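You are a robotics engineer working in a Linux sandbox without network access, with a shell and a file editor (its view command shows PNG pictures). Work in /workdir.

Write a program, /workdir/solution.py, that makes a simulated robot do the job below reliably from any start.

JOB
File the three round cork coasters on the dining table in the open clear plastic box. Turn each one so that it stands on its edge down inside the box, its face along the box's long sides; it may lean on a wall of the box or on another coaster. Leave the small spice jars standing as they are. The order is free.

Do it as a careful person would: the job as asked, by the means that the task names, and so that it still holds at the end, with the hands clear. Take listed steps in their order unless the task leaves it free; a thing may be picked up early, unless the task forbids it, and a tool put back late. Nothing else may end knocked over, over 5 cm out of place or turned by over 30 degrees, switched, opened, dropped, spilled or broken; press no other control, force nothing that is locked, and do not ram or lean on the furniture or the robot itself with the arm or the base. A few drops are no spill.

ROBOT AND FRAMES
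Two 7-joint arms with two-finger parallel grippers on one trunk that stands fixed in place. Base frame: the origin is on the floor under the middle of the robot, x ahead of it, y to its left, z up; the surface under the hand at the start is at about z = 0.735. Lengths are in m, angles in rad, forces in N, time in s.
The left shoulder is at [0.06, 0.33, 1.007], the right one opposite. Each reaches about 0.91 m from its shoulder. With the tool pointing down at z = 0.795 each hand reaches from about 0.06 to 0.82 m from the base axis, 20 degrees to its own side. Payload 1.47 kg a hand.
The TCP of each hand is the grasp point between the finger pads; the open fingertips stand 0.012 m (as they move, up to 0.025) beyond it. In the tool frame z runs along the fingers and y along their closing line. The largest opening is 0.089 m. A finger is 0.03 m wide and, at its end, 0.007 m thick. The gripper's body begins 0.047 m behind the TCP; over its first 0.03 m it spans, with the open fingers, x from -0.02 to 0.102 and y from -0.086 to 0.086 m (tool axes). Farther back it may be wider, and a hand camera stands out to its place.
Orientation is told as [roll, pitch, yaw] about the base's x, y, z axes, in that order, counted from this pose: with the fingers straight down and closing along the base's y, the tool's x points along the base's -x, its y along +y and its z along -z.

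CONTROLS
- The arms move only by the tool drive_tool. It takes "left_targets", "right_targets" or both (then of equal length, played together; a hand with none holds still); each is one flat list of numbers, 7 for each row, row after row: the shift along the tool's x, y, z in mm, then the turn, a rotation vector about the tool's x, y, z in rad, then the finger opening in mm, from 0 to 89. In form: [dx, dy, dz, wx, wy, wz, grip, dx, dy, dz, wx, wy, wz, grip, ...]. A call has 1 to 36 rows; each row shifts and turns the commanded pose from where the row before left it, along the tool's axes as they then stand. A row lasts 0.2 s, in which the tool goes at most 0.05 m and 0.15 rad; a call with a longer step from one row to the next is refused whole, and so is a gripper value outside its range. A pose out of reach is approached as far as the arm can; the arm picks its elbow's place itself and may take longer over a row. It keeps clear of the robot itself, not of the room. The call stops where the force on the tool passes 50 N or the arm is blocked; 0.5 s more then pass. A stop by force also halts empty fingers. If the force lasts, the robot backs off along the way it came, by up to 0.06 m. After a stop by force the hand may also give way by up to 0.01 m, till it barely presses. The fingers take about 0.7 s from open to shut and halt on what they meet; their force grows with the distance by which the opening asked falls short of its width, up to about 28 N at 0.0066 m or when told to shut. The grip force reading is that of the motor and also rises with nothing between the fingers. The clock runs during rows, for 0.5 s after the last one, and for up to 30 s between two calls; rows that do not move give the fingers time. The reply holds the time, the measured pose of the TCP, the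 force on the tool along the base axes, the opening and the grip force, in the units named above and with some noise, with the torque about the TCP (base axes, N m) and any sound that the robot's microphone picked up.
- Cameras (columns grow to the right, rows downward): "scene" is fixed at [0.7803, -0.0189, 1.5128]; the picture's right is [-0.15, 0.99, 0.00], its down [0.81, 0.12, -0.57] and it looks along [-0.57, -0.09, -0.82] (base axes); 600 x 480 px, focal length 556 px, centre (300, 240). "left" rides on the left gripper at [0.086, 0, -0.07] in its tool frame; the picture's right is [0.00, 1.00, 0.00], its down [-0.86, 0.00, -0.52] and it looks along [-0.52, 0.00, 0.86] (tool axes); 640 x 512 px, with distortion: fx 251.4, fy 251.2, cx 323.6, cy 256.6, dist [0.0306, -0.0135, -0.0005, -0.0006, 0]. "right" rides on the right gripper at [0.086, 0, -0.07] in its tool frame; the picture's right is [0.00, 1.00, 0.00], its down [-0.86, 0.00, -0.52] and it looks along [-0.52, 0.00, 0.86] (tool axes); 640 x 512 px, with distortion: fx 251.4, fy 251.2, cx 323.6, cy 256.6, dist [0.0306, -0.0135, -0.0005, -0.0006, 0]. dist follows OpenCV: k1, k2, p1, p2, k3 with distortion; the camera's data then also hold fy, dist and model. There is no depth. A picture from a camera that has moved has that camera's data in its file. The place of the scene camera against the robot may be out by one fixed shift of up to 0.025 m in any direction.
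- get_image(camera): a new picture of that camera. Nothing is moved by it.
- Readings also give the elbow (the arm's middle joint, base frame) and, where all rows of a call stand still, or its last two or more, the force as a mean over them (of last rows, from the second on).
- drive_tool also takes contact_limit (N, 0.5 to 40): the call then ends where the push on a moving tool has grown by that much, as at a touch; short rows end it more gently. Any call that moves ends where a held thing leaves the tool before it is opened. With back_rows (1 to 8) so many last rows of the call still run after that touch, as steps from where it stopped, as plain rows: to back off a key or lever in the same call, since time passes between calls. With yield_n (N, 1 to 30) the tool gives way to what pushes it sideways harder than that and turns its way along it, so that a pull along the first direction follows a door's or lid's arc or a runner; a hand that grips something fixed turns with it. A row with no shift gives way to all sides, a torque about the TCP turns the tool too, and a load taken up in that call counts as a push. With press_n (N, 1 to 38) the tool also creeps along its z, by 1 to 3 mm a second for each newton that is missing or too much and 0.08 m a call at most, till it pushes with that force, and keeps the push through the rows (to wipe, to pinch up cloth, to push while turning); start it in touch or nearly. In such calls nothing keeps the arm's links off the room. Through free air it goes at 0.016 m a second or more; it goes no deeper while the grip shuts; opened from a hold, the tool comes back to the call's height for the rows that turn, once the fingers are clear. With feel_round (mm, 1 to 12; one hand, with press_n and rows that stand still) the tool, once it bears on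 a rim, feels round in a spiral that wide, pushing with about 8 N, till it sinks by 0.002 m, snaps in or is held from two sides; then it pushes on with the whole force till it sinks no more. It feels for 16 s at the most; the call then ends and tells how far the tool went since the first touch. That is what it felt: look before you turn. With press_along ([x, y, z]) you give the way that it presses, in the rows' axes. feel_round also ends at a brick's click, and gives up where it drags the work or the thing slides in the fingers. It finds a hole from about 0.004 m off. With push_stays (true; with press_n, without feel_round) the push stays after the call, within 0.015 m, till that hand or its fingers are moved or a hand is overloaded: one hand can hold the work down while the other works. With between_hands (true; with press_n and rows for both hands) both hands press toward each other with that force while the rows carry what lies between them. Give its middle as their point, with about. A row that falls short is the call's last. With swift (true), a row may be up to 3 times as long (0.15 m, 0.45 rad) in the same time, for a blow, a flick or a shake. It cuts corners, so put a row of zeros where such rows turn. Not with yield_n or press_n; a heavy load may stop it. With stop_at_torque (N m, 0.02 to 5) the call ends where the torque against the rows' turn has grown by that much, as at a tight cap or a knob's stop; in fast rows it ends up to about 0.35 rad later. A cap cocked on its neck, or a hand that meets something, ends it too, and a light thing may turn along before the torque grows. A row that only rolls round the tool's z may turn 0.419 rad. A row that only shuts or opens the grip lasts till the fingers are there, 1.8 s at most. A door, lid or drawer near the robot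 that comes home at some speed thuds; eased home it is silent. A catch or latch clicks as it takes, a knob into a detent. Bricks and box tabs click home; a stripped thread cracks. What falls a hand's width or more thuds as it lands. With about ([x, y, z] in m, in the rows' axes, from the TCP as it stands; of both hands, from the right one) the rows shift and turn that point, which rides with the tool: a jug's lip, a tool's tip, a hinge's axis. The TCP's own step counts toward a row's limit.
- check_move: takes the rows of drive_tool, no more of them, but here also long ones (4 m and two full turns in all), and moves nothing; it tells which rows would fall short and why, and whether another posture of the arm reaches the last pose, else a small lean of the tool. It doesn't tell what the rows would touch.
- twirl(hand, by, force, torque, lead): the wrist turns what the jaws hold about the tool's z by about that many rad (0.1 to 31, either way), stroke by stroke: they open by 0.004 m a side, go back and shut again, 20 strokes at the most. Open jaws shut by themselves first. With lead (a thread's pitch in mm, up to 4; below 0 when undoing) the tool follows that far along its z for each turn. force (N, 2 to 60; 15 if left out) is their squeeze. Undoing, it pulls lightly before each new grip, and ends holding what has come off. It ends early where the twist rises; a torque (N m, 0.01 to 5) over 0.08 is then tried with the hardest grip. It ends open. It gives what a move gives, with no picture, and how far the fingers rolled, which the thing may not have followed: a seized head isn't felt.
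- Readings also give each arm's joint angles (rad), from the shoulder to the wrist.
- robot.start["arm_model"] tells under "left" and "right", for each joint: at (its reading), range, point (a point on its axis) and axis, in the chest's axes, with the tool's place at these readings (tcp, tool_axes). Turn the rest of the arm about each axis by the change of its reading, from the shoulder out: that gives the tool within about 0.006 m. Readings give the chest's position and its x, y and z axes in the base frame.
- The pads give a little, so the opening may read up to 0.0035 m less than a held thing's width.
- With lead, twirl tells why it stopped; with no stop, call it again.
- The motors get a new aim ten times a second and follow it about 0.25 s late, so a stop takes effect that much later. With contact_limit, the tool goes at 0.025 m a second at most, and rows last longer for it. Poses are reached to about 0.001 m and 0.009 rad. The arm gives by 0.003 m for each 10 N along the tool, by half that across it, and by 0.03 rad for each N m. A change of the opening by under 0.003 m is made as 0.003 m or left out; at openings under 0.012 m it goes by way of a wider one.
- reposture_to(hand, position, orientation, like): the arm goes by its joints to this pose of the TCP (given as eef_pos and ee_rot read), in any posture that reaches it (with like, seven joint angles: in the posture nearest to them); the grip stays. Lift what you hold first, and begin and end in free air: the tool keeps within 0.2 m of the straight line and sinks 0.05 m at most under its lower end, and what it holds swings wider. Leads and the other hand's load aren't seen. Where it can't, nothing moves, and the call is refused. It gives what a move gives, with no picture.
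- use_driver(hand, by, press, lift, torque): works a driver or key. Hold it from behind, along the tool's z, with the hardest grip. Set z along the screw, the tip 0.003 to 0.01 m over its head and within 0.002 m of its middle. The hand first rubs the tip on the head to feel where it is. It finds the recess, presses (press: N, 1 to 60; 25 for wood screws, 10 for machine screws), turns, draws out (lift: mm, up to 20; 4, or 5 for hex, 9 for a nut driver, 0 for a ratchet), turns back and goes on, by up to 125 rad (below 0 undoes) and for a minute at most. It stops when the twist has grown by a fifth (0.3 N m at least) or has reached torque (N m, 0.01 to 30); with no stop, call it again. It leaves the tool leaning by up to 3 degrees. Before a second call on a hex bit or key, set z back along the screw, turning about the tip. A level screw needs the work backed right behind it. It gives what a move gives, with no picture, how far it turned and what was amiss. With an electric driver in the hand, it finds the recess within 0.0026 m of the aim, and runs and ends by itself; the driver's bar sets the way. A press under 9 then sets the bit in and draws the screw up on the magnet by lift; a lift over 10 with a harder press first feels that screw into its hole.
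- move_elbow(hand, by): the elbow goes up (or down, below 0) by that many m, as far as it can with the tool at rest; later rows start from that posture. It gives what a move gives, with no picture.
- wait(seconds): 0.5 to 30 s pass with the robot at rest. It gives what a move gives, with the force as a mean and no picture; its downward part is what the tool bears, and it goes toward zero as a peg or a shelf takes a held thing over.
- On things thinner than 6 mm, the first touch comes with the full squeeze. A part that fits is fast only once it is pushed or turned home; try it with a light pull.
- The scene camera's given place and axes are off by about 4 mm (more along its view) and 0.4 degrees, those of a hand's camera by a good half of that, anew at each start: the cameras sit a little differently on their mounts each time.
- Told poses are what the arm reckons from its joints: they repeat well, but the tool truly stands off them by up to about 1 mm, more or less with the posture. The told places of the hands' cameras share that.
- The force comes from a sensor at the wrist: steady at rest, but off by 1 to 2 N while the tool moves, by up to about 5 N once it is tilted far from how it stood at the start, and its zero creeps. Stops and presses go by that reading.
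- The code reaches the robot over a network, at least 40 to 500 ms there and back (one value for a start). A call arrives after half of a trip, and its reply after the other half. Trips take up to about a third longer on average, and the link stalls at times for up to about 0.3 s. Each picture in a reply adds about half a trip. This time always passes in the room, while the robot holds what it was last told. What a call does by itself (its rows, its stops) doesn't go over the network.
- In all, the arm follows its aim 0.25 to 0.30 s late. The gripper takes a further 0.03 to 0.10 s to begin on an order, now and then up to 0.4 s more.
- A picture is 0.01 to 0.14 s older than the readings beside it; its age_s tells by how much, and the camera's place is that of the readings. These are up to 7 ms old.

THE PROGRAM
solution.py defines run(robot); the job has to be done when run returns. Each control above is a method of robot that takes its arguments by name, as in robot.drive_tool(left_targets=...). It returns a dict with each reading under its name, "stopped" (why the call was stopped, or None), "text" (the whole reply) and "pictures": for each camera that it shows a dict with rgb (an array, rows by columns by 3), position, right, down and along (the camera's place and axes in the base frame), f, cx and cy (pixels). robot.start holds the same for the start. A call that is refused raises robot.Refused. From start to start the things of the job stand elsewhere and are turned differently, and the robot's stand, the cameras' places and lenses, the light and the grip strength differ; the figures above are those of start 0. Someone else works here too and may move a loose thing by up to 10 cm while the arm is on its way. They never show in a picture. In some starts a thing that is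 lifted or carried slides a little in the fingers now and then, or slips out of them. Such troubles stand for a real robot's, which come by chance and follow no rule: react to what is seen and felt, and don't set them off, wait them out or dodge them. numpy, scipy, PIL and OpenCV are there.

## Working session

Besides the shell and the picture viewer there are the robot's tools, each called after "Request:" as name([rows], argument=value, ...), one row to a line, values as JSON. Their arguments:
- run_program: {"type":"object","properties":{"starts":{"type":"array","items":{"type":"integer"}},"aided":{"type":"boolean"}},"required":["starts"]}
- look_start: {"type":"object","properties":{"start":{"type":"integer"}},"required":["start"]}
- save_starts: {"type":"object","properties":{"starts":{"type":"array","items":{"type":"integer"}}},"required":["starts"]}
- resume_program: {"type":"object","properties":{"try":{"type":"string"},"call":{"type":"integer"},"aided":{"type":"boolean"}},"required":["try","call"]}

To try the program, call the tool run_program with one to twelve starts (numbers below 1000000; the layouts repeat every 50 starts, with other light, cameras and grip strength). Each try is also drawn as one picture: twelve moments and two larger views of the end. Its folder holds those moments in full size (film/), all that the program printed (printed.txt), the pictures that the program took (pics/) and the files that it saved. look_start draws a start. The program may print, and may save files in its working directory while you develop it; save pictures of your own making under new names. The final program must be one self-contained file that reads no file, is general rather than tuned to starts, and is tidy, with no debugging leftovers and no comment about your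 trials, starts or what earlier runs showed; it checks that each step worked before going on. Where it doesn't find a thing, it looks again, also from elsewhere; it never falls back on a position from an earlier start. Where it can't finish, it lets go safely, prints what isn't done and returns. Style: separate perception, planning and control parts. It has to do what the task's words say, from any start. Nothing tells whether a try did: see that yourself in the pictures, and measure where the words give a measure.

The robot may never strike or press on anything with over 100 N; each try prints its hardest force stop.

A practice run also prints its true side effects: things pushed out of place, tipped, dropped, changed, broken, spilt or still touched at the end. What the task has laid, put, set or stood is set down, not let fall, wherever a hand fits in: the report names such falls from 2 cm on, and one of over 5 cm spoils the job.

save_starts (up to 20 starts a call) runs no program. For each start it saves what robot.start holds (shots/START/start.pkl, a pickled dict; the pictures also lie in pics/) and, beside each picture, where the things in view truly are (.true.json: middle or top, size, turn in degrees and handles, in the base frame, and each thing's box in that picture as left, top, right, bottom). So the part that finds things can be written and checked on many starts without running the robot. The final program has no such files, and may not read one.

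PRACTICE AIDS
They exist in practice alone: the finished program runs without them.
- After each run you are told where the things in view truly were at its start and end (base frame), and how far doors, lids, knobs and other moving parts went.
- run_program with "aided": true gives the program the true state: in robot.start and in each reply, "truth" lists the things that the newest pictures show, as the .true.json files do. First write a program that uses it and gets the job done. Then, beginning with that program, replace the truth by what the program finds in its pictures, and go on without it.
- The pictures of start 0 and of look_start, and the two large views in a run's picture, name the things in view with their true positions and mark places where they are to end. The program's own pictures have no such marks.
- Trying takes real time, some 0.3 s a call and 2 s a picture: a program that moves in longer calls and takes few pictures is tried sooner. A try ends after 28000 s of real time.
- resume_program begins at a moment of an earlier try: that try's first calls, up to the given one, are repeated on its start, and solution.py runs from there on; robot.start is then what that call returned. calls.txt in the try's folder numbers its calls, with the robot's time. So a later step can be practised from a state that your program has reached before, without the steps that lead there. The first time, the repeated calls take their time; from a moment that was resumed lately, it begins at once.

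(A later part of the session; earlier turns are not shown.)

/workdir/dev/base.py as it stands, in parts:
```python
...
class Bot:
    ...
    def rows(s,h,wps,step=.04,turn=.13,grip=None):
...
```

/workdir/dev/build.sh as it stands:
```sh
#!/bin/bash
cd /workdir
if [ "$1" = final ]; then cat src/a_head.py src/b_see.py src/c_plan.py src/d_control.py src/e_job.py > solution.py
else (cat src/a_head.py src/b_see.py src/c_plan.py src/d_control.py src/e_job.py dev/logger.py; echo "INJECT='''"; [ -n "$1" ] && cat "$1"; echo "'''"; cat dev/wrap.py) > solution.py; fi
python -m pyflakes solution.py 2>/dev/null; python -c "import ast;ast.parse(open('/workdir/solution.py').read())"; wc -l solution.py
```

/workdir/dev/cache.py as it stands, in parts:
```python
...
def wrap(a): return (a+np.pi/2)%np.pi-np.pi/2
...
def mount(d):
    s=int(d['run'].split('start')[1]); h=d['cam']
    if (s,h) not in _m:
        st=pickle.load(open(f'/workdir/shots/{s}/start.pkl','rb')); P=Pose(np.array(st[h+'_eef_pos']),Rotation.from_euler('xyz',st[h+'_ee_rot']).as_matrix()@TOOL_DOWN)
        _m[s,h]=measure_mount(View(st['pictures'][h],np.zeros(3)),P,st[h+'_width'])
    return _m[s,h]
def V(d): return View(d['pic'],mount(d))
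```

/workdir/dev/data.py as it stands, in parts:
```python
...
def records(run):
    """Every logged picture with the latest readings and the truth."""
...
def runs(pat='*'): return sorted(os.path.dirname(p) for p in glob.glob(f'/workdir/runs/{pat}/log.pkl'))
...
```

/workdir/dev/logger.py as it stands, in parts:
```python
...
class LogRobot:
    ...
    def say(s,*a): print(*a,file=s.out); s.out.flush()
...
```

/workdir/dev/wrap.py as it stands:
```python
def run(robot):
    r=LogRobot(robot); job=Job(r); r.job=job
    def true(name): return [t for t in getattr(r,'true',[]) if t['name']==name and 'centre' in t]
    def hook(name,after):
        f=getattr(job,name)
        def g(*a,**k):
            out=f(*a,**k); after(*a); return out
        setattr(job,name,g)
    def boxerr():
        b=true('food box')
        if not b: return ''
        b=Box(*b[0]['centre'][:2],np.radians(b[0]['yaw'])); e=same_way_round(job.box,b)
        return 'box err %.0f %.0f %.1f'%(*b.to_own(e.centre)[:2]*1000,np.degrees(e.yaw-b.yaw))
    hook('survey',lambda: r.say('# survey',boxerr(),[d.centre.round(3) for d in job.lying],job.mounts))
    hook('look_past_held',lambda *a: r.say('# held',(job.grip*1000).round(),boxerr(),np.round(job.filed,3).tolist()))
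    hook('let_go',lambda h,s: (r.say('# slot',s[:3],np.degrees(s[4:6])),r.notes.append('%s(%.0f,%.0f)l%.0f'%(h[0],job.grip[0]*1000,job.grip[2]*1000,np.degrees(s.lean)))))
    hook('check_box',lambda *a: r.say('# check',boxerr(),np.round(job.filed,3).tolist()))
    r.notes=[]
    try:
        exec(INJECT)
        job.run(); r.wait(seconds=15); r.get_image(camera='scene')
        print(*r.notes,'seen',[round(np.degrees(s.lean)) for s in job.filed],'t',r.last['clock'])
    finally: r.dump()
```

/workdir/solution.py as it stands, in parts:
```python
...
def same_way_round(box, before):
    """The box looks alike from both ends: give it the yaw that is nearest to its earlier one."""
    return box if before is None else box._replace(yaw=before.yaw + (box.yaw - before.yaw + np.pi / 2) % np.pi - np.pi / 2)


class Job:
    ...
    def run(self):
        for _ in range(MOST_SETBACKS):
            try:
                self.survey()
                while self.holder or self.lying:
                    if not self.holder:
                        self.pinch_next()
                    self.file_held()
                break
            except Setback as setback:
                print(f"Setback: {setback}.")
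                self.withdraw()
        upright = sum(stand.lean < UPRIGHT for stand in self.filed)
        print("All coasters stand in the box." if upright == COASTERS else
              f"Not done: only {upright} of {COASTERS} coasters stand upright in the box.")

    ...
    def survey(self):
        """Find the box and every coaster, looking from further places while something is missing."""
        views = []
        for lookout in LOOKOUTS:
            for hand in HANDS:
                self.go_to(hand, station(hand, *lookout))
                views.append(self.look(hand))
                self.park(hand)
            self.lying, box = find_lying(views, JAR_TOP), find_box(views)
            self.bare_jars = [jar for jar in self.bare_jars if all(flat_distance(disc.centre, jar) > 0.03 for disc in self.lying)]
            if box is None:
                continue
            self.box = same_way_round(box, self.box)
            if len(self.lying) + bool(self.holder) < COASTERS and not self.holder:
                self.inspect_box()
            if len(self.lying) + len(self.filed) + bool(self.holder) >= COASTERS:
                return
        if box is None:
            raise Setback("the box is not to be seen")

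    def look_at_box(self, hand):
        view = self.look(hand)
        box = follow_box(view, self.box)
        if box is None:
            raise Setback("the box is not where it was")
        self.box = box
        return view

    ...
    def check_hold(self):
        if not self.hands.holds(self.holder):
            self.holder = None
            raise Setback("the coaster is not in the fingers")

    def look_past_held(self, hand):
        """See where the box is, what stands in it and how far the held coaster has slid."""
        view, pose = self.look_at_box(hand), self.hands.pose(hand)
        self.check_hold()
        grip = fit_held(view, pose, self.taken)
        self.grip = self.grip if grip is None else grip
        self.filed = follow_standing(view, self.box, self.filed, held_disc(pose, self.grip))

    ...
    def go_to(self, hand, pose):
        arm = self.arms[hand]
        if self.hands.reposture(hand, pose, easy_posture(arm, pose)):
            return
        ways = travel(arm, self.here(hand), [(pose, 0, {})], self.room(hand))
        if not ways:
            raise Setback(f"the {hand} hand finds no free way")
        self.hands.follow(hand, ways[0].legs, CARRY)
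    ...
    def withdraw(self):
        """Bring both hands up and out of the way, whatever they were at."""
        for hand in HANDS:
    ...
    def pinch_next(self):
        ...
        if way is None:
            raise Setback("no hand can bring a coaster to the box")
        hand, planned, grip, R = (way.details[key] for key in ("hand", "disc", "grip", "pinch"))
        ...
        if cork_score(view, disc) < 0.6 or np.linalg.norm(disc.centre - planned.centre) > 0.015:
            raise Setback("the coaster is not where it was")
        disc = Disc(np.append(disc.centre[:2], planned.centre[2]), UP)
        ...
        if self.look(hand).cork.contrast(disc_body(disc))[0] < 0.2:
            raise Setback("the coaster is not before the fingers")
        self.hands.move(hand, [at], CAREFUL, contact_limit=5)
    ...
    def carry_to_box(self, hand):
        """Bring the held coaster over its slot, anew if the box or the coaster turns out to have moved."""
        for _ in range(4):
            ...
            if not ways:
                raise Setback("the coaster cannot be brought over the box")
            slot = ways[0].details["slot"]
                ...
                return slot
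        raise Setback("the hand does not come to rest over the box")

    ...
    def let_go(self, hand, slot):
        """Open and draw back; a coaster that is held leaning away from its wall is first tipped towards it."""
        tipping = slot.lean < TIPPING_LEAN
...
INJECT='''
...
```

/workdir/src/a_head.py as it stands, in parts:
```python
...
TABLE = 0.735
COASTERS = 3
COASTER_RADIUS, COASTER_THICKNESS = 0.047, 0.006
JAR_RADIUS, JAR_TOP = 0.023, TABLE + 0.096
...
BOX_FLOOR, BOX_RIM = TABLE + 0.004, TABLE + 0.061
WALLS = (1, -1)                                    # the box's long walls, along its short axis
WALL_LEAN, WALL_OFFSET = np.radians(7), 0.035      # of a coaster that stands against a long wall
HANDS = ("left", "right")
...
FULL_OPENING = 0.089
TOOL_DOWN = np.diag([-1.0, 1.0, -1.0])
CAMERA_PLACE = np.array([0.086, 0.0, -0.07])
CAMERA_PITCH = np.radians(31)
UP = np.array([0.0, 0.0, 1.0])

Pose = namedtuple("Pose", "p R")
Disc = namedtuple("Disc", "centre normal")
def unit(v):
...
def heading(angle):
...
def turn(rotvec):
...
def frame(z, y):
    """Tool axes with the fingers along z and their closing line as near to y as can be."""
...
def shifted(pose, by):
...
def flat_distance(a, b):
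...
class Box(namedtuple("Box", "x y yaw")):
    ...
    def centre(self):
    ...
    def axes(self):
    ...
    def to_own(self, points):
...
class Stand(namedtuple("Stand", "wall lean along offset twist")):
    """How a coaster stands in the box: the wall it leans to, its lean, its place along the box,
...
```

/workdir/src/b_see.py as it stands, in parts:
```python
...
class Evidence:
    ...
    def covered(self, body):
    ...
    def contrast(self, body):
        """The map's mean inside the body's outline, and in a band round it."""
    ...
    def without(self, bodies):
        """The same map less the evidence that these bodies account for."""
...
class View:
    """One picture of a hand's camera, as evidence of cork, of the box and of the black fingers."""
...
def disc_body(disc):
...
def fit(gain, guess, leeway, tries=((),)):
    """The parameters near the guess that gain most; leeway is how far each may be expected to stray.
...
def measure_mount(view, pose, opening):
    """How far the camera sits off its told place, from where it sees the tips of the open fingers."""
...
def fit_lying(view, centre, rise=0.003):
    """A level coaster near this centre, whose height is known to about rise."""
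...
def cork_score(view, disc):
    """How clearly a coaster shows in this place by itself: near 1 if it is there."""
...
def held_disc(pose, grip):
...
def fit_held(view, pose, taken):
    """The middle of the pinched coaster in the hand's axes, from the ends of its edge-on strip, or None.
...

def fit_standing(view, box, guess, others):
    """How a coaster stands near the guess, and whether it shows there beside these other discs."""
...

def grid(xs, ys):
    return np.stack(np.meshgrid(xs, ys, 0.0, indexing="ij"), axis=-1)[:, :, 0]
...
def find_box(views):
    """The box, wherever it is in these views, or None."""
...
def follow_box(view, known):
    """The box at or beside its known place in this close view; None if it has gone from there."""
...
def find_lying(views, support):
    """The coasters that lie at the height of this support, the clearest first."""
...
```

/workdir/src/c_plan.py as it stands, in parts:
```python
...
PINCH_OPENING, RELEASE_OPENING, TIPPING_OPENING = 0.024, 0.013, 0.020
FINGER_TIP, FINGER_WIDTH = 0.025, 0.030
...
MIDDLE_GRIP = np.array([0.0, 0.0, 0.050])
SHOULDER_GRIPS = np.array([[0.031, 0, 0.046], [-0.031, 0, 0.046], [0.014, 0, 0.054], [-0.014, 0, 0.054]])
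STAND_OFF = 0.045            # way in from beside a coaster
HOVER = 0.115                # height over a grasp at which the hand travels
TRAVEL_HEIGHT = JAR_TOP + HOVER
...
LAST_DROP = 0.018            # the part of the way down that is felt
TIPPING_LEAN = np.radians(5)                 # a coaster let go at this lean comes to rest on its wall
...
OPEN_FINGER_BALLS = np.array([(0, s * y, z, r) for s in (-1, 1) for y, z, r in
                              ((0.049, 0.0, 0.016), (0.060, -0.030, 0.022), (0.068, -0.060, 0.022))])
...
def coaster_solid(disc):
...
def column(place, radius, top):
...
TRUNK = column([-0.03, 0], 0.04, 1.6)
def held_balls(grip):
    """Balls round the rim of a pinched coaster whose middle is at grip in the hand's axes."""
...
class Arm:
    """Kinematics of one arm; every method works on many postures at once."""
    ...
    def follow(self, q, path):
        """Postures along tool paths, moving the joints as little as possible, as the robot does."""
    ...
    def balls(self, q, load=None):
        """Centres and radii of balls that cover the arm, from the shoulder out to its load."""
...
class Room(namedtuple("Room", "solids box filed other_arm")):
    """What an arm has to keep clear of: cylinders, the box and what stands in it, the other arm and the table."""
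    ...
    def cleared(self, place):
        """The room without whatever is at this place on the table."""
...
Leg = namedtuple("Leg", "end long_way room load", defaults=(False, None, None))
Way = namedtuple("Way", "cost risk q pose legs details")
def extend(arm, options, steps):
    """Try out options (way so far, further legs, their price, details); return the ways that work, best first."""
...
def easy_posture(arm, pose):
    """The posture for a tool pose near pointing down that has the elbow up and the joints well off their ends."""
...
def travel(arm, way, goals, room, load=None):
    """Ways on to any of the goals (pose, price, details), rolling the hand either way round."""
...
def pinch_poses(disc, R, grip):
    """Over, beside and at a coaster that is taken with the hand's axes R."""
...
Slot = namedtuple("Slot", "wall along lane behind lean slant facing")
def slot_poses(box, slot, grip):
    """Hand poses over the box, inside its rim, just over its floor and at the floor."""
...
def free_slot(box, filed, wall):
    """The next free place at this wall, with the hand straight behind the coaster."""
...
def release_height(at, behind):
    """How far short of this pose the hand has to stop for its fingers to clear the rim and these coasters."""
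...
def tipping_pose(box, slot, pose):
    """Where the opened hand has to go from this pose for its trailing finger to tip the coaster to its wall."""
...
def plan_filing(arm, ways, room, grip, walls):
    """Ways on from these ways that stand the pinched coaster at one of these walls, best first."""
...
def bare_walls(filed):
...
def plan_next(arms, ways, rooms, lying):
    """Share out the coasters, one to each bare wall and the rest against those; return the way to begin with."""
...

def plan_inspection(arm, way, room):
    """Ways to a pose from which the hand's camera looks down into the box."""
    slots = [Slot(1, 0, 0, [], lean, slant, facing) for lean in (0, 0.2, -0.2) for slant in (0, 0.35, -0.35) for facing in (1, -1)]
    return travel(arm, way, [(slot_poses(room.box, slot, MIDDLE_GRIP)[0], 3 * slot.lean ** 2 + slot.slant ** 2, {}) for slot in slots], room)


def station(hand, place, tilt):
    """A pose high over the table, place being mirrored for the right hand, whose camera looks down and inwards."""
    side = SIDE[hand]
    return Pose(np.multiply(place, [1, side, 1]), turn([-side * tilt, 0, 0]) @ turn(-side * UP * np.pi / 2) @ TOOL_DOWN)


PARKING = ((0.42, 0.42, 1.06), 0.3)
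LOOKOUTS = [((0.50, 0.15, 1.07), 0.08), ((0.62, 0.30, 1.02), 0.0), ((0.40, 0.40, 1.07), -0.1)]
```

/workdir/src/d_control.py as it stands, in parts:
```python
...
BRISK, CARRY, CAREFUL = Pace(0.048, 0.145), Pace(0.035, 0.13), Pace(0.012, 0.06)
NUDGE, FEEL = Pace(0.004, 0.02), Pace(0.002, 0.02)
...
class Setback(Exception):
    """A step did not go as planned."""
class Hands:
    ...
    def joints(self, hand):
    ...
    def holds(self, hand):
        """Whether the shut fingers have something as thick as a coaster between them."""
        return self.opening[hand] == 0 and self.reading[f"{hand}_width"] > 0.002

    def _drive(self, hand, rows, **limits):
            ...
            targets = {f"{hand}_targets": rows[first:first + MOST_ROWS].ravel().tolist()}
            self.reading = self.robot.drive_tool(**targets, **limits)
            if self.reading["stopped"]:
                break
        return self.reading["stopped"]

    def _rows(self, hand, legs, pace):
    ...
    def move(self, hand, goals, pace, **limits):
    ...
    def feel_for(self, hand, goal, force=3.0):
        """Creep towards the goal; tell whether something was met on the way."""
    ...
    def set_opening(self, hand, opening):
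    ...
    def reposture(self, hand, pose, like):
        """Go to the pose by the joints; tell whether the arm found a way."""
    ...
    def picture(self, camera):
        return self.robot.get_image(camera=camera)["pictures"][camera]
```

View /workdir/runs/017_start2/film.png

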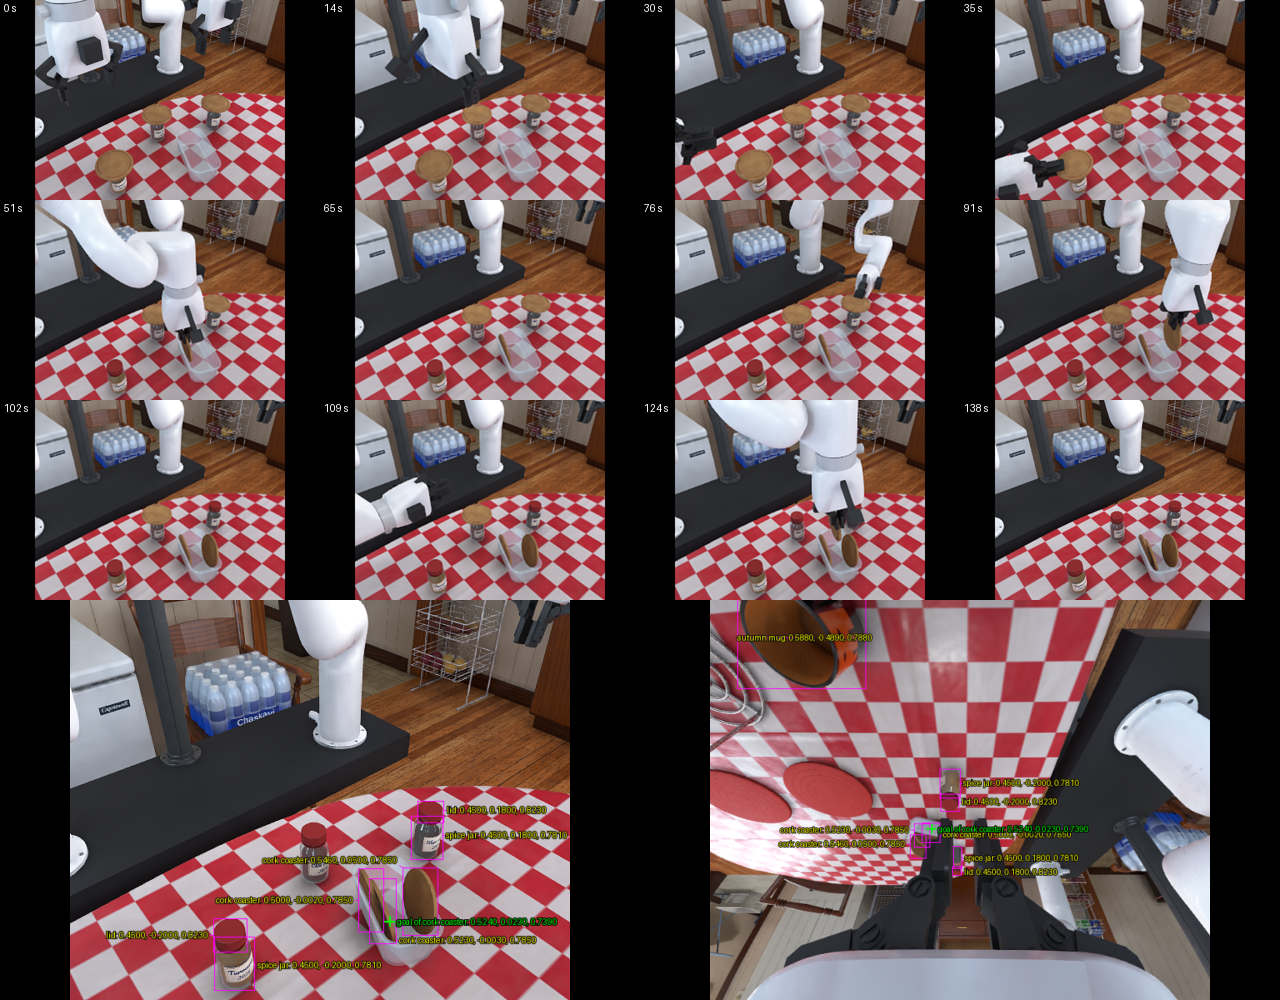

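```bash
cd /workdir; cp -r src dev/src_v2; python - <<'EOF'
p='src/c_plan.py'; s=open(p).read()
a=s.index('def plan_inspection'); b=s.index('def station')
s=s[:a]+'''def plan_inspection(arm, way, room):
    """Ways to a pose from which the hand's camera looks down between the box's long walls."""
    goals = []
    for lean, slant, facing in itertools.product((0, 0.3, -0.3), (0, 0.35, -0.35), (1, -1)):
        over = slot_poses(room.box, Slot(1, 0, 0, [], lean, slant, facing), MIDDLE_GRIP)[0]
        aside = room.box.to_own(over.p + over.R @ CAMERA_PLACE)[1]
        goals.append((shifted(over, -aside * room.box.axes[:, 1]), 3 * lean ** 2 + slant ** 2, {}))
    return travel(arm, way, goals, room)


def repinch_poses(box, stand, slant, facing):
    """Over and at a coaster that has slumped on the box's rim, and the grip that the rim leaves room for."""
    slot = Slot(stand.wall, stand.along, stand.lane, [], stand.lean, slant, facing)
    at = slot_poses(box, slot, MIDDLE_GRIP)[-1]
    grip = MIDDLE_GRIP + UP * release_height(at, []) / -at.R[2, 2]
    over, _, _, at = slot_poses(box, slot, grip)
    return over, at, grip


def plan_repinch(arm, way, room, stand):
    """Ways to pinch a slumped coaster by its top, clear of the others in the box."""
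    others = [coaster_solid(other.disc(room.box)) for other in room.filed if other is not stand]
    near = room._replace(solids=room.solids + others, box=None, filed=[])
    options = []
    for slant, facing, long_way in itertools.product(np.radians(range(-36, 37, 12)), (1, -1), (False, True)):
        over, at, grip = repinch_poses(room.box, stand, slant, facing)
        if grip[2] < SHALLOWEST_GRIP:
            legs = [Leg(over, long_way, room), Leg(at, False, near)]
            options.append((way, legs, 4 * slant ** 2, {"slant": slant, "facing": facing}))
    return extend(arm, options, [24, 5])


def plan_laying(arm, ways, room, jars, level, grip, load):
    """Ways on from these ways that lay the held coaster on one of the jars; level is a hand's axes that suit."""
    options = []
    for way, jar, angle in itertools.product(ways, jars, np.radians(range(-180, 180, 20))):
        R = turn(UP * angle) @ level
        at = Pose(np.append(jar[:2], JAR_TOP + COASTER_THICKNESS / 2) - R @ grip, R)
        for long_way in (False, True):
            legs = [Leg(shifted(at, UP * HOVER), long_way, room, load), Leg(at, False, room.cleared(jar), load)]
            options.append((way, legs, 0.1 * angle ** 2, {"jar": jar}))
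    return extend(arm, options, [24, 4])


def plan_salvage(arm, way, room, disc, jars):
    """Ways to take a coaster off the table by its rim and to lay it on one of the jars."""
    found = []
    for grip in RIM_GRIPS:
        options = []
        for angle, long_way in itertools.product(np.radians(range(0, 360, 15)), (False, True)):
            R = turn(UP * angle) @ TOOL_DOWN
            low = Pose(disc.centre - R @ grip + UP * LAST_DROP, R)
            over = shifted(low, UP * (TRAVEL_HEIGHT - low.p[2]))
            stops = ((over, long_way), (low, False), (over, False))
            options.append((way, [Leg(*stop, room, OPEN_FINGER_BALLS) for stop in stops], 0, {"grip": grip}))
        for taken in extend(arm, options, [24, 8, 4])[:2]:
            found += plan_laying(arm, [taken], room, jars, taken.pose.R, grip, OPEN_FINGER_BALLS)[:1]
    return sorted(found, key=lambda way: way.cost)


'''+s[b:]
s=s.replace('''STAND_OFF = 0.045 ''','''SHALLOWEST_GRIP = FINGER_TIP + COASTER_RADIUS - 0.006
# A coaster is wider than the jaws open: one that lies on the table is taken by its rim, off its middle.
RIM_GRIPS = np.array([[0.038, 0, 0.009], [-0.036, 0, 0.009]])
STAND_OFF = 0.045 ''')
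open(p,'w').write(s)

p='src/b_see.py'; s=open(p).read()
a=s.index('def fit_standing'); b=s.index('def grid(')
s=s[:a]+'''def fit_standing(view, box, guesses, others):
    """The stand near any of the guesses that accounts for most of the cork beside these other discs, or None."""
    cork, stands = view.cork.without([disc_body(disc) for disc in others]), []

    def body(*stand):
        return disc_body(Stand(*stand).disc(box))

    for wall, _, along, offset, _ in guesses:
        place = fit(lambda p: cork.covered(body(wall, *p)), [WALL_LEAN, along, offset, 0],
                    [0.1, 0.01, 0.002, 0.03], itertools.product(range(8), range(-3, 4)))
        if view.cork.contrast(body(wall, *place))[0] > 0.65 and cork.contrast(body(wall, *place))[0] > 0.06:
            stands.append(Stand(wall, *place))
    return max(stands, key=lambda stand: cork.covered(body(*stand)), default=None)


def follow_standing(view, box, known, held):
    """The known coasters in the box as they now stand, as far as they show past the held one."""
    stands = list(known)
    for index, guess in enumerate(known):
        others = [held] + [stand.disc(box) for stand in stands if stand is not guess]
        stands[index] = fit_standing(view, box, [guess], others) or guess
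    return stands


def find_standing(view, box, expected, most):
    """Up to so many coasters in the box, whether they stand as expected or have fallen to either wall."""
    stands = (list(expected) + [None] * most)[:most]
    for index in 3 * list(range(most)):
        guess, stands[index] = stands[index], None
        guesses = [guess if guess and guess.wall == wall else Stand(wall, WALL_LEAN, 0, WALL_OFFSET, 0) for wall in WALLS]
        stands[index] = fit_standing(view, box, guesses, [stand.disc(box) for stand in stands if stand])
    return [stand for stand in stands if stand]


'''+s[b:]
s=s.rstrip('\n')+'''


def find_fallen(views):
    """The coasters that lie on the table; two views must agree, since a mug's mouth can look like one."""
    return [disc for disc in find_lying(views, TABLE) if sum(cork_score(view, disc) > 0.6 for view in views) > 1]


'''
open(p,'w').write(s)

p='src/d_control.py'; s=open(p).read()
s=s.replace('''            self.reading = self.robot.drive_tool(**targets, **limits)
''','''            try:
                self.reading = self.robot.drive_tool(**targets, **limits)
            except self.robot.Refused as refusal:
                raise Setback(f"a move of the {hand} hand was refused: {refusal}") from refusal
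''')
open(p,'w').write(s)

p='src/a_head.py'; s=open(p).read()
s=s.replace('CAMERA_PITCH = np.radians(31)\n','')
open(p,'w').write(s)
EOF
cat > src/e_job.py <<'EOF'
# ======================================================================================
# The job: look, pinch, file, check, and make good what has gone amiss
# ======================================================================================

MOST_SETBACKS = 8
UPRIGHT = np.radians(22)     # the most that a filed coaster may lean

# A coaster in a hand: the hand's axes at which it lies level, where in the hand it was taken and
# where it is now, and the wall it is meant for (None if it is to be laid on a jar).
Hold = namedtuple("Hold", "hand level taken grip wall")


def same_way_round(box, before):
    """The box looks alike from both ends: give it the yaw that is nearest to its earlier one."""
    if before is None:
        return box
    return box._replace(yaw=before.yaw + (box.yaw - before.yaw + np.pi / 2) % np.pi - np.pi / 2)


class Job:
    def __init__(self, robot):
        self.hands = Hands(robot)
        self.arms = {hand: Arm(robot.start, hand) for hand in HANDS}
        self.mounts = {hand: measure_mount(View(robot.start["pictures"][hand], np.zeros(3)),
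                                           self.hands.pose(hand), robot.start[f"{hand}_width"]) for hand in HANDS}
        self.box, self.bare_jars = None, []
        # The coasters: on jars, on the table, in the box and in a hand.
        self.lying, self.fallen, self.filed, self.hold = [], [], [], None

    def run(self):
        for _ in range(MOST_SETBACKS):
            try:
                self.survey()
                while step := self.next_step():
                    step()
                break
            except Setback as setback:
                print(f"Setback: {setback}.")
                self.withdraw()
        self.finish()

    def next_step(self):
        if self.hold:
            return self.file_held if self.hold.wall else self.lay_held
        if self.slumped():
            return self.pinch_slumped
        if self.lying:
            return self.pinch_next
        return self.salvage if self.fallen else None

    def finish(self):
        if self.hold:
            try:
                self.lay_held()
            except Setback as setback:
                print(f"A coaster could not be put down: {setback}.")
                self.withdraw()
        upright = len(self.filed) - len(self.slumped())
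        print("All coasters stand in the box." if upright == COASTERS else
              f"Not done: only {upright} of {COASTERS} coasters are seen to stand upright in the box.")

    # ---- what is known

    def look(self, hand):
        return View(self.hands.picture(hand), self.mounts[hand])

    def here(self, hand):
        return Way(0, 0, self.hands.joints(hand), self.hands.pose(hand), [], {"hand": hand})

    def room(self, hand):
        other = HANDS[1 - HANDS.index(hand)]
        centres, radii = self.arms[other].balls(self.hands.joints(other)[None], OPEN_FINGER_BALLS)
        jars = self.bare_jars + [disc.centre for disc in self.lying]
        solids = [coaster_solid(disc) for disc in self.lying] + [column(jar, JAR_RADIUS, JAR_TOP) for jar in jars]
        solids += [TRUNK, column(self.arms[other].shoulder, 0.08, 1.08)]
        return Room(solids, self.box, self.filed, (centres[0], radii))

    def best_way(self, purpose, plan, *details):
        """The best way that this planner finds for either hand."""
        ways = [way for hand in HANDS for way in plan(self.arms[hand], self.here(hand), self.room(hand), *details)]
        if not ways:
            raise Setback(f"no hand has a way to {purpose}")
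        return min(ways, key=lambda way: way.cost)

    def slumped(self):
        return [stand for stand in self.filed if stand.lean > UPRIGHT]

    def outside(self):
        """How many coasters are known to be outside the box."""
        return len(self.lying) + len(self.fallen) + bool(self.hold)

    def survey(self):
        """Find the box and every coaster, looking from further places while something is missing."""
        views = []
        for lookout in LOOKOUTS:
            for hand in HANDS:
                self.go_to(hand, station(hand, *lookout))
                views.append(self.look(hand))
                self.park(hand)
            self.lying, self.fallen, box = find_lying(views, JAR_TOP), find_fallen(views), find_box(views)
            self.bare_jars = [jar for jar in self.bare_jars
                              if all(flat_distance(disc.centre, jar) > 0.03 for disc in self.lying)]
            if box is None:
                continue
            self.box = same_way_round(box, self.box)
            if self.outside() < COASTERS and not self.hold:
                self.inspect_box()
            if self.outside() + len(self.filed) >= COASTERS:
                return
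        if box is None:
            raise Setback("the box is not to be seen")

    def look_at_box(self, hand):
        view = self.look(hand)
        box = follow_box(view, self.box)
        if box is None:
            raise Setback("the box is not where it was")
        self.box = box
        return view

    def check_box(self, hand):
        view = self.look_at_box(hand)
        self.filed = find_standing(view, self.box, self.filed, COASTERS - self.outside())

    def inspect_box(self):
        way = self.best_way("look into the box", plan_inspection)
        hand = way.details["hand"]
        self.hands.follow(hand, way.legs, BRISK)
        self.check_box(hand)
        self.park(hand)

    def check_hold(self):
        if not self.hands.holds(self.hold.hand):
            self.hold = None
            raise Setback("the coaster is not in the fingers")

    def look_past_held(self, hand):
        """See where the box is, what stands in it and how far the held coaster has slid."""
        view, pose = self.look_at_box(hand), self.hands.pose(hand)
        self.check_hold()
        grip = fit_held(view, pose, self.hold.taken)
        if grip is not None:
            self.hold = self.hold._replace(grip=grip)
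        self.filed = follow_standing(view, self.box, self.filed, held_disc(pose, self.hold.grip))

    def look_at_lying(self, hand, planned):
        """The exact place of a level coaster under the hand."""
        view = self.look(hand)
        disc = fit_lying(view, planned.centre)
        if cork_score(view, disc) < 0.6 or np.linalg.norm(disc.centre - planned.centre) > 0.015:
            raise Setback("the coaster is not where it was")
        return Disc(np.append(disc.centre[:2], planned.centre[2]), UP)

    # ---- moving about

    def go_to(self, hand, pose):
        arm = self.arms[hand]
        if self.hands.reposture(hand, pose, easy_posture(arm, pose)):
            return
        ways = travel(arm, self.here(hand), [(pose, 0, {})], self.room(hand))
        if not ways:
            raise Setback(f"the {hand} hand finds no free way")
        self.hands.follow(hand, ways[0].legs, CARRY)

    def park(self, hand):
        self.go_to(hand, station(hand, *PARKING))

    def withdraw(self):
        """Bring both hands up and out of the way, whatever they were at."""
        for hand in HANDS:
            try:
                pose = self.hands.pose(hand)
                if pose.p[2] < TRAVEL_HEIGHT:
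                    if not self.hands.holds(hand):
                        self.hands.set_opening(hand, max(self.hands.opening[hand], RELEASE_OPENING))
                        pose = shifted(pose, -pose.R[:, 2] * STAND_OFF)
                    self.hands.move(hand, [pose, shifted(pose, UP * max(TRAVEL_HEIGHT - pose.p[2], 0))], CAREFUL)
                self.park(hand)
            except Setback as setback:
                print(f"Setback: {setback}.")
        if self.hold and not self.hands.holds(self.hold.hand):
            self.hold = None

    def take(self, hand, level, grip, wall):
        self.hands.set_opening(hand, 0)
        self.hold = Hold(hand, level, grip, grip, wall)
        self.check_hold()

    # ---- from a jar into the box

    def pinch_next(self):
        way = plan_next(self.arms, {hand: self.here(hand) for hand in HANDS},
                        {hand: self.room(hand) for hand in HANDS}, self.lying)
        if way is None:
            raise Setback("no hand can bring a coaster to the box")
        hand, planned, grip, R = (way.details[key] for key in ("hand", "disc", "grip", "pinch"))
        self.hands.set_opening(hand, PINCH_OPENING)
        self.hands.follow(hand, way.legs[:-5], BRISK)

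        disc = self.look_at_lying(hand, planned)
        _, beside, at = pinch_poses(disc, R, grip)
        self.hands.move(hand, [beside], CARRY)
        if self.look(hand).cork.contrast(disc_body(disc))[0] < 0.2:
            raise Setback("the coaster is not before the fingers")
        self.hands.move(hand, [at], CAREFUL, contact_limit=5)
        self.take(hand, R, grip, way.details["slot"].wall)
        self.lying = [other for other in self.lying if other is not planned]
        self.bare_jars.append(disc.centre)
        self.hands.move(hand, [shifted(at, UP * HOVER)], CARRY)
        self.check_hold()

    def carry_to_box(self, hand):
        """Bring the held coaster over its slot, anew if the box or the coaster turns out to have moved."""
        for _ in range(4):
            walls = bare_walls(self.filed) or WALLS
            for choice in ([self.hold.wall] if self.hold.wall in walls else [], walls):
                ways = plan_filing(self.arms[hand], [self.here(hand)], self.room(hand), self.hold.grip, choice)
                if ways:
                    break
            if not ways:
                raise Setback("the coaster cannot be brought over the box")
            slot = ways[0].details["slot"]
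            self.hands.follow(hand, ways[0].legs[:1], CARRY)
            self.look_past_held(hand)
            over, pose = slot_poses(self.box, slot, self.hold.grip)[0], self.hands.pose(hand)
            if np.linalg.norm(over.p - pose.p) < 0.012 and np.linalg.norm(over.R - pose.R) < 0.2:
                return slot
        raise Setback("the hand does not come to rest over the box")

    def file_held(self):
        hand = self.hold.hand
        slot = self.carry_to_box(hand)
        over, inside, _, _ = slot_poses(self.box, slot, self.hold.grip)
        self.hands.move(hand, [shifted(over, (inside.p - over.p) * 0.65)], CAREFUL)
        self.look_past_held(hand)

        free = free_slot(self.box, self.filed, slot.wall)
        slot = slot._replace(lane=free.lane, behind=free.behind)
        over, inside, low, at = slot_poses(self.box, slot, self.hold.grip)
        self.hands.move(hand, [inside, low], CAREFUL, contact_limit=5)
        self.check_hold()
        short = release_height(at, slot.behind)
        self.hands.feel_for(hand, shifted(at, unit(low.p - at.p) * (short if short else -0.005)))
        self.let_go(hand, slot)

        self.hands.move(hand, [shifted(over, -slot.wall * self.box.axes[:, 1] * 0.015)], CARRY)
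        count = len(self.filed)
        self.check_box(hand)
        self.park(hand)
        if len(self.filed) < count:
            raise Setback("a coaster does not show in the box")

    def let_go(self, hand, slot):
        """Open and draw back; a coaster that is held leaning away from its wall is first tipped towards it."""
        tipping = slot.lean < TIPPING_LEAN
        self.hands.set_opening(hand, TIPPING_OPENING if tipping else RELEASE_OPENING)
        offset = slot.lane + (BOX_RIM - BOX_FLOOR) * np.tan(WALL_LEAN)
        self.hold, self.filed = None, [Stand(slot.wall, WALL_LEAN, slot.along, offset, 0)] + self.filed
        pose = self.hands.pose(hand)
        if tipping:
            pose = tipping_pose(self.box, slot, pose)
            self.hands.move(hand, [pose], NUDGE)
        self.hands.move(hand, [shifted(pose, UP * 0.04 if tipping else -pose.R[:, 2] * 0.035)], CAREFUL)

    # ---- coasters that have slumped in the box or fallen on the table

    def pinch_slumped(self):
        """Draw a slumped coaster out of the box, to be filed anew."""
        planned = min(self.slumped(), key=lambda stand: stand.lane)
        way = self.best_way("a slumped coaster", plan_repinch, planned)
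        hand = way.details["hand"]
        self.hands.set_opening(hand, PINCH_OPENING)
        self.hands.follow(hand, way.legs[:1], BRISK)

        others = [stand for stand in self.filed if stand is not planned]
        view = self.look(hand)
        stand = fit_standing(view, self.box, [planned], [other.disc(self.box) for other in others])
        if stand is None or abs(stand.lean - planned.lean) > 0.15:
            raise Setback("the slumped coaster is not where it was")
        over, at, grip = repinch_poses(self.box, stand, way.details["slant"], way.details["facing"])
        self.hands.move(hand, [shifted(at, -at.R[:, 2] * STAND_OFF)], CAREFUL)
        self.hands.move(hand, [at], CAREFUL, contact_limit=4)
        self.take(hand, frame(heading(0), UP), grip, -stand.wall)
        self.filed = others
        self.hands.move(hand, [over], CAREFUL)
        self.hands.move(hand, [shifted(over, UP * 0.05)], CARRY)
        self.check_hold()

    def salvage(self):
        """Take a coaster off the table by its rim, to be laid on a jar, where its faces can be pinched."""
        way = self.best_way("a fallen coaster", plan_salvage, self.fallen[0], self.bare_jars)
        hand, grip, over = way.details["hand"], way.details["grip"], way.legs[0].end
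        self.hands.set_opening(hand, FULL_OPENING)
        self.hands.follow(hand, way.legs[:1], BRISK)

        at = Pose(self.look_at_lying(hand, self.fallen[0]).centre - over.R @ grip, over.R)
        self.hands.move(hand, [shifted(at, UP * LAST_DROP)], CAREFUL, contact_limit=5)
        if not self.hands.feel_for(hand, shifted(at, -UP * 0.005)) or self.hands.pose(hand).p[2] > at.p[2] + 0.003:
            raise Setback("the fingers do not find the table beside the coaster")
        self.hands.move(hand, [shifted(self.hands.pose(hand), UP * 0.002)], NUDGE)
        self.take(hand, over.R, grip, None)
        self.fallen = self.fallen[1:]
        self.hands.move(hand, [over], CAREFUL)
        self.check_hold()

    def lay_held(self):
        """Lay the held coaster on a bare jar."""
        hand, level, _, grip, wall = self.hold
        load = held_balls(grip) if wall else OPEN_FINGER_BALLS
        ways = plan_laying(self.arms[hand], [self.here(hand)], self.room(hand), self.bare_jars, level, grip, load)
        if not ways:
            raise Setback("no bare jar can be reached")
        jar, (over, at) = ways[0].details["jar"], (leg.end for leg in ways[0].legs)
        self.hands.follow(hand, ways[0].legs[:1], CARRY)
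        self.hands.move(hand, [shifted(at, UP * LAST_DROP)], CAREFUL)
        self.check_hold()
        self.bare_jars = [other for other in self.bare_jars if other is not jar]
        if not self.hands.feel_for(hand, shifted(at, -UP * 0.005), force=2):
            raise Setback("the jar is not where it was")
        self.hands.set_opening(hand, PINCH_OPENING if wall else FULL_OPENING)
        self.hold = None
        self.lying.append(Disc(at.p + at.R @ grip, UP))
        clear = shifted(self.hands.pose(hand), -at.R[:, 2] * STAND_OFF)
        self.hands.move(hand, [clear, shifted(clear, UP * (over.p[2] - clear.p[2]))], CAREFUL)
        self.park(hand)


def run(robot):
    Job(robot).run()
EOF
python - <<'EOF'
p='/workdir/dev/wrap.py'; s=open(p).read()
s=s.replace("(job.grip*1000).round()","(job.hold.grip*1000).round()")
s=s.replace("""hook('let_go',lambda h,s: (r.say('# slot',s[:3],np.degrees(s[4:6])),r.notes.append('%s(%.0f,%.0f)l%.0f'%(h[0],job.grip[0]*1000,job.grip[2]*1000,np.degrees(s.lean)))))""",
"""hook('let_go',lambda h,s: (r.say('# slot',s[:3],np.degrees(s[4:6])),r.notes.append('%s:l%.0f'%(h[0],np.degrees(s.lean)))))
    for n in ('salvage','lay_held','pinch_slumped'): hook(n,lambda n=n: r.notes.append(n))""")
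s=s.replace("[d.centre.round(3) for d in job.lying],job.mounts","[d.centre.round(3).tolist() for d in job.lying+job.fallen]")
s=s.replace("exec(INJECT)","exec(INJECT,{**globals(),**locals()})")
open(p,'w').write(s)
EOF
cat > dev/t18.py <<'EOF'
exec(open('/workdir/dev/cache.py').read())
from multiprocessing import Pool
import sys
def truth(d):
    out=[]
    for t in d['coasters']:
        o=d['box'].to_own(t['centre'])
        if abs(o[0])<.07 and abs(o[1])<.05 and o[2]<.81: out.append((round(o[1]*1000),round(o[0]*1000),round(abs(90-t['tilt']))))
    return sorted(out)
def seen(st,box): return sorted((round(box.to_own(s.disc(box).centre)[1]*1000),round(s.along*1000),round(np.degrees(s.lean))) for s in st)
def one(r):
    out=[]
    for d in records(r):
        if d['cam']=='scene' or 'check_box' not in d['tag']: continue
        v=V(d); box=follow_box(v,d['box']) or d['box']; T=truth(d); t0=time.time()
        exp=[Stand(int(np.sign(y) or 1),WALL_LEAN,np.sign(a)*.012,.035 if abs(y)>29 else .028,0) for y,a,l in T]
        res=[seen(find_standing(v,box,e,m),box) for e,m in ((exp,len(T)),([],len(T)),(exp,3),([],3))]
        ok=[len(x)==len(T) and all(abs(p[0]-q[0])<7 and abs(p[2]-q[2])<7 for p,q in zip(x,T)) for x in res]
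        out.append((ok,os.path.basename(r),d['i'],T,res,time.time()-t0))
    return out
with Pool(4) as p: R=sum(p.map(one,runs(sys.argv[1])),[])
print(len(R),np.sum([x[0] for x in R],axis=0),np.mean([x[-1] for x in R]))
for x in R:
    if not all(x[0]): print(x[1:4],[(k,y) for k,(o,y) in enumerate(zip(x[0],x[4])) if not o])
EOF
dev/build.sh; OMP_NUM_THREADS=1 python dev/t18.py '01[568]*'
```

```text
1336 solution.pymultiprocessing.pool.RemoteTraceback: 
"""
Traceback (most recent call last):
  File "/workdir/dev/t18.py", line 15, in one
    v=V(d); box=follow_box(v,d['box']) or d['box']; T=truth(d); t0=time.time()
  File "<string>", line 29, in V
  File "<string>", line 26, in mount
FileNotFoundError: [Errno 2] No such file or directory: '/workdir/shots/54/start.pkl'
"""

The above exception was the direct cause of the following exception:

Traceback (most recent call last):
  File "/workdir/dev/t18.py", line 21, in <module>
    with Pool(4) as p: R=sum(p.map(one,runs(sys.argv[1])),[])
                             ~~~~~^^^^^^^^^^^^^^^^^^^^^^^
FileNotFoundError: [Errno 2] No such file or directory: '/workdir/shots/54/start.pkl'
```

```bash
cd /workdir; python - <<'EOF'
p='dev/cache.py'; s=open(p).read()
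s=s.replace("""st=pickle.load(open(f'/workdir/shots/{s}/start.pkl','rb'));""","""st=pickle.load(open(d['run']+'/log.pkl','rb'))[0][2]; st['pictures'][h]['rgb']=cv2.imdecode(st['pictures'][h]['rgb'],1)[...,::-1].copy();""")
open(p,'w').write(s)
EOF
OMP_NUM_THREADS=1 python dev/t18.py '01[568]*' | cut -c1-260
```

```text
81 [81 65 81 65] 7.121551628466006
('015_start15', 66, [(-34, -7, 7), (-27, 12, 8), (33, 11, 9)]) [(1, [(-31, -2, 12), (34, 10, 8)]), (3, [(-31, -2, 12), (34, 10, 8)])]
('016_start1', 66, [(-33, -7, 9), (-25, 18, 11), (35, 9, 7)]) [(1, [(-30, 0, 14), (35, 9, 6)]), (3, [(-30, 0, 14), (35, 9, 6)])]
('016_start13', 63, [(-35, -5, 7), (26, -17, 6), (32, 11, 8)]) [(1, [(-34, -6, 6), (30, 5, 11)]), (3, [(-34, -6, 6), (30, 5, 11)])]
('016_start26', 63, [(-33, -10, 6), (-27, 16, 7), (32, 11, 9)]) [(1, [(-30, 2, 10), (34, 10, 8)]), (3, [(-30, 2, 10), (34, 10, 8)])]
('016_start3', 63, [(-34, -9, 8), (-27, 18, 8), (33, 6, 7)]) [(1, [(-30, 5, 11), (34, 7, 6)]), (3, [(-30, 5, 11), (34, 7, 6)])]
('016_start30', 66, [(-34, -9, 8), (25, -20, 8), (33, 8, 9)]) [(1, [(-34, -9, 7), (30, -3, 12)]), (3, [(-34, -9, 7), (30, -3, 12)])]
('016_start34', 73, [(-33, -11, 7), (-24, 17, 7), (32, 13, 6)]) [(1, [(34, 13, 5)]), (3, [(34, 13, 5)])]
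('016_start35', 63, [(-33, -11, 8), (-26, 14, 9), (33, 11, 7)]) [(1, [(-29, -1, 13), (34, 10, 6)]), (3, [(-29, -1, 13), (34, 10, 6)])]
('016_start6', 63, [(-33, -7, 9), (25, -18, 6), (33, 10, 7)]) [(1, [(-34, -7, 7), (30, 5, 9)]), (3, [(-34, -7, 7), (30, 5, 9)])]
('018_start55', 63, [(-33, -10, 7), (-27, 15, 7), (34, 2, 8)]) [(1, [(-31, -3, 10), (34, 3, 7)]), (3, [(-31, -3, 10), (34, 3, 7)])]
('018_start58', 62, [(-35, -8, 7), (24, -20, 8), (33, 9, 9)]) [(1, [(-35, -5, 6), (30, -4, 12)]), (3, [(-35, -5, 6), (30, -4, 12)])]
('018_start60', 63, [(-34, -5, 8), (25, -15, 8), (33, 10, 8)]) [(1, [(-35, -3, 7), (29, 1, 12)]), (3, [(-35, -3, 7), (29, 1, 12)])]
('018_start64', 62, [(-34, -5, 7), (26, -19, 8), (34, 5, 8)]) [(1, [(-35, -4, 6), (30, -4, 13)]), (3, [(-35, -4, 6), (30, -4, 13)])]
('018_start66', 64, [(-33, -9, 9), (27, -12, 7), (33, 11, 7)]) [(1, [(-34, -8, 8), (30, -5, 10)]), (3, [(-34, -8, 8), (30, -5, 10)])]
('018_start68', 62, [(-33, -11, 9), (24, -18, 4), (32, 11, 7)]) [(1, [(-33, -10, 8), (31, 6, 11)]), (3, [(-33, -10, 8), (31, 6, 11)])]
('018_start71', 62, [(-32, -12, 7), (26, -12, 10), (33, 11, 9)]) [(1, [(-33, -11, 6), (30, -1, 13)]), (3, [(-33, -11, 6), (30, -1, 13)])]
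```

```bash
cd /workdir; cat > dev/inj_drop.py <<'EOF'
import inspect
rng=np.random.default_rng(int(abs(robot.start['left_eef_pos'][0]*1e4+robot.start['right_eef_pos'][1]*1e6)))
drive=job.hands._drive; state={'n':0,'at':sorted(rng.choice(4,2,replace=False).tolist())}
def faulty(hand,rows,**k):
    names=[f.function for f in inspect.stack(0)[1:3]]
    if names==['follow','carry_to_box'] and len(rows)>8:
        state['n']+=1
        if state['n']-1 in state['at']:
            f=rng.uniform(.05,1.1); drive(hand,rows[:max(1,int(len(rows)*f))],**k)
            job.hands.set_opening(hand,.014); job.hands.set_opening(hand,0); r.wait(seconds=3); r.get_image(camera='scene')
            r.notes.append('DROP%.2f'%f); r.say('# DROP',f)
            return 'the held thing left the tool'
    return drive(hand,rows,**k)
job.hands._drive=faulty
EOF
dev/build.sh dev/inj_drop.py
```

```text
1350 solution.py
```

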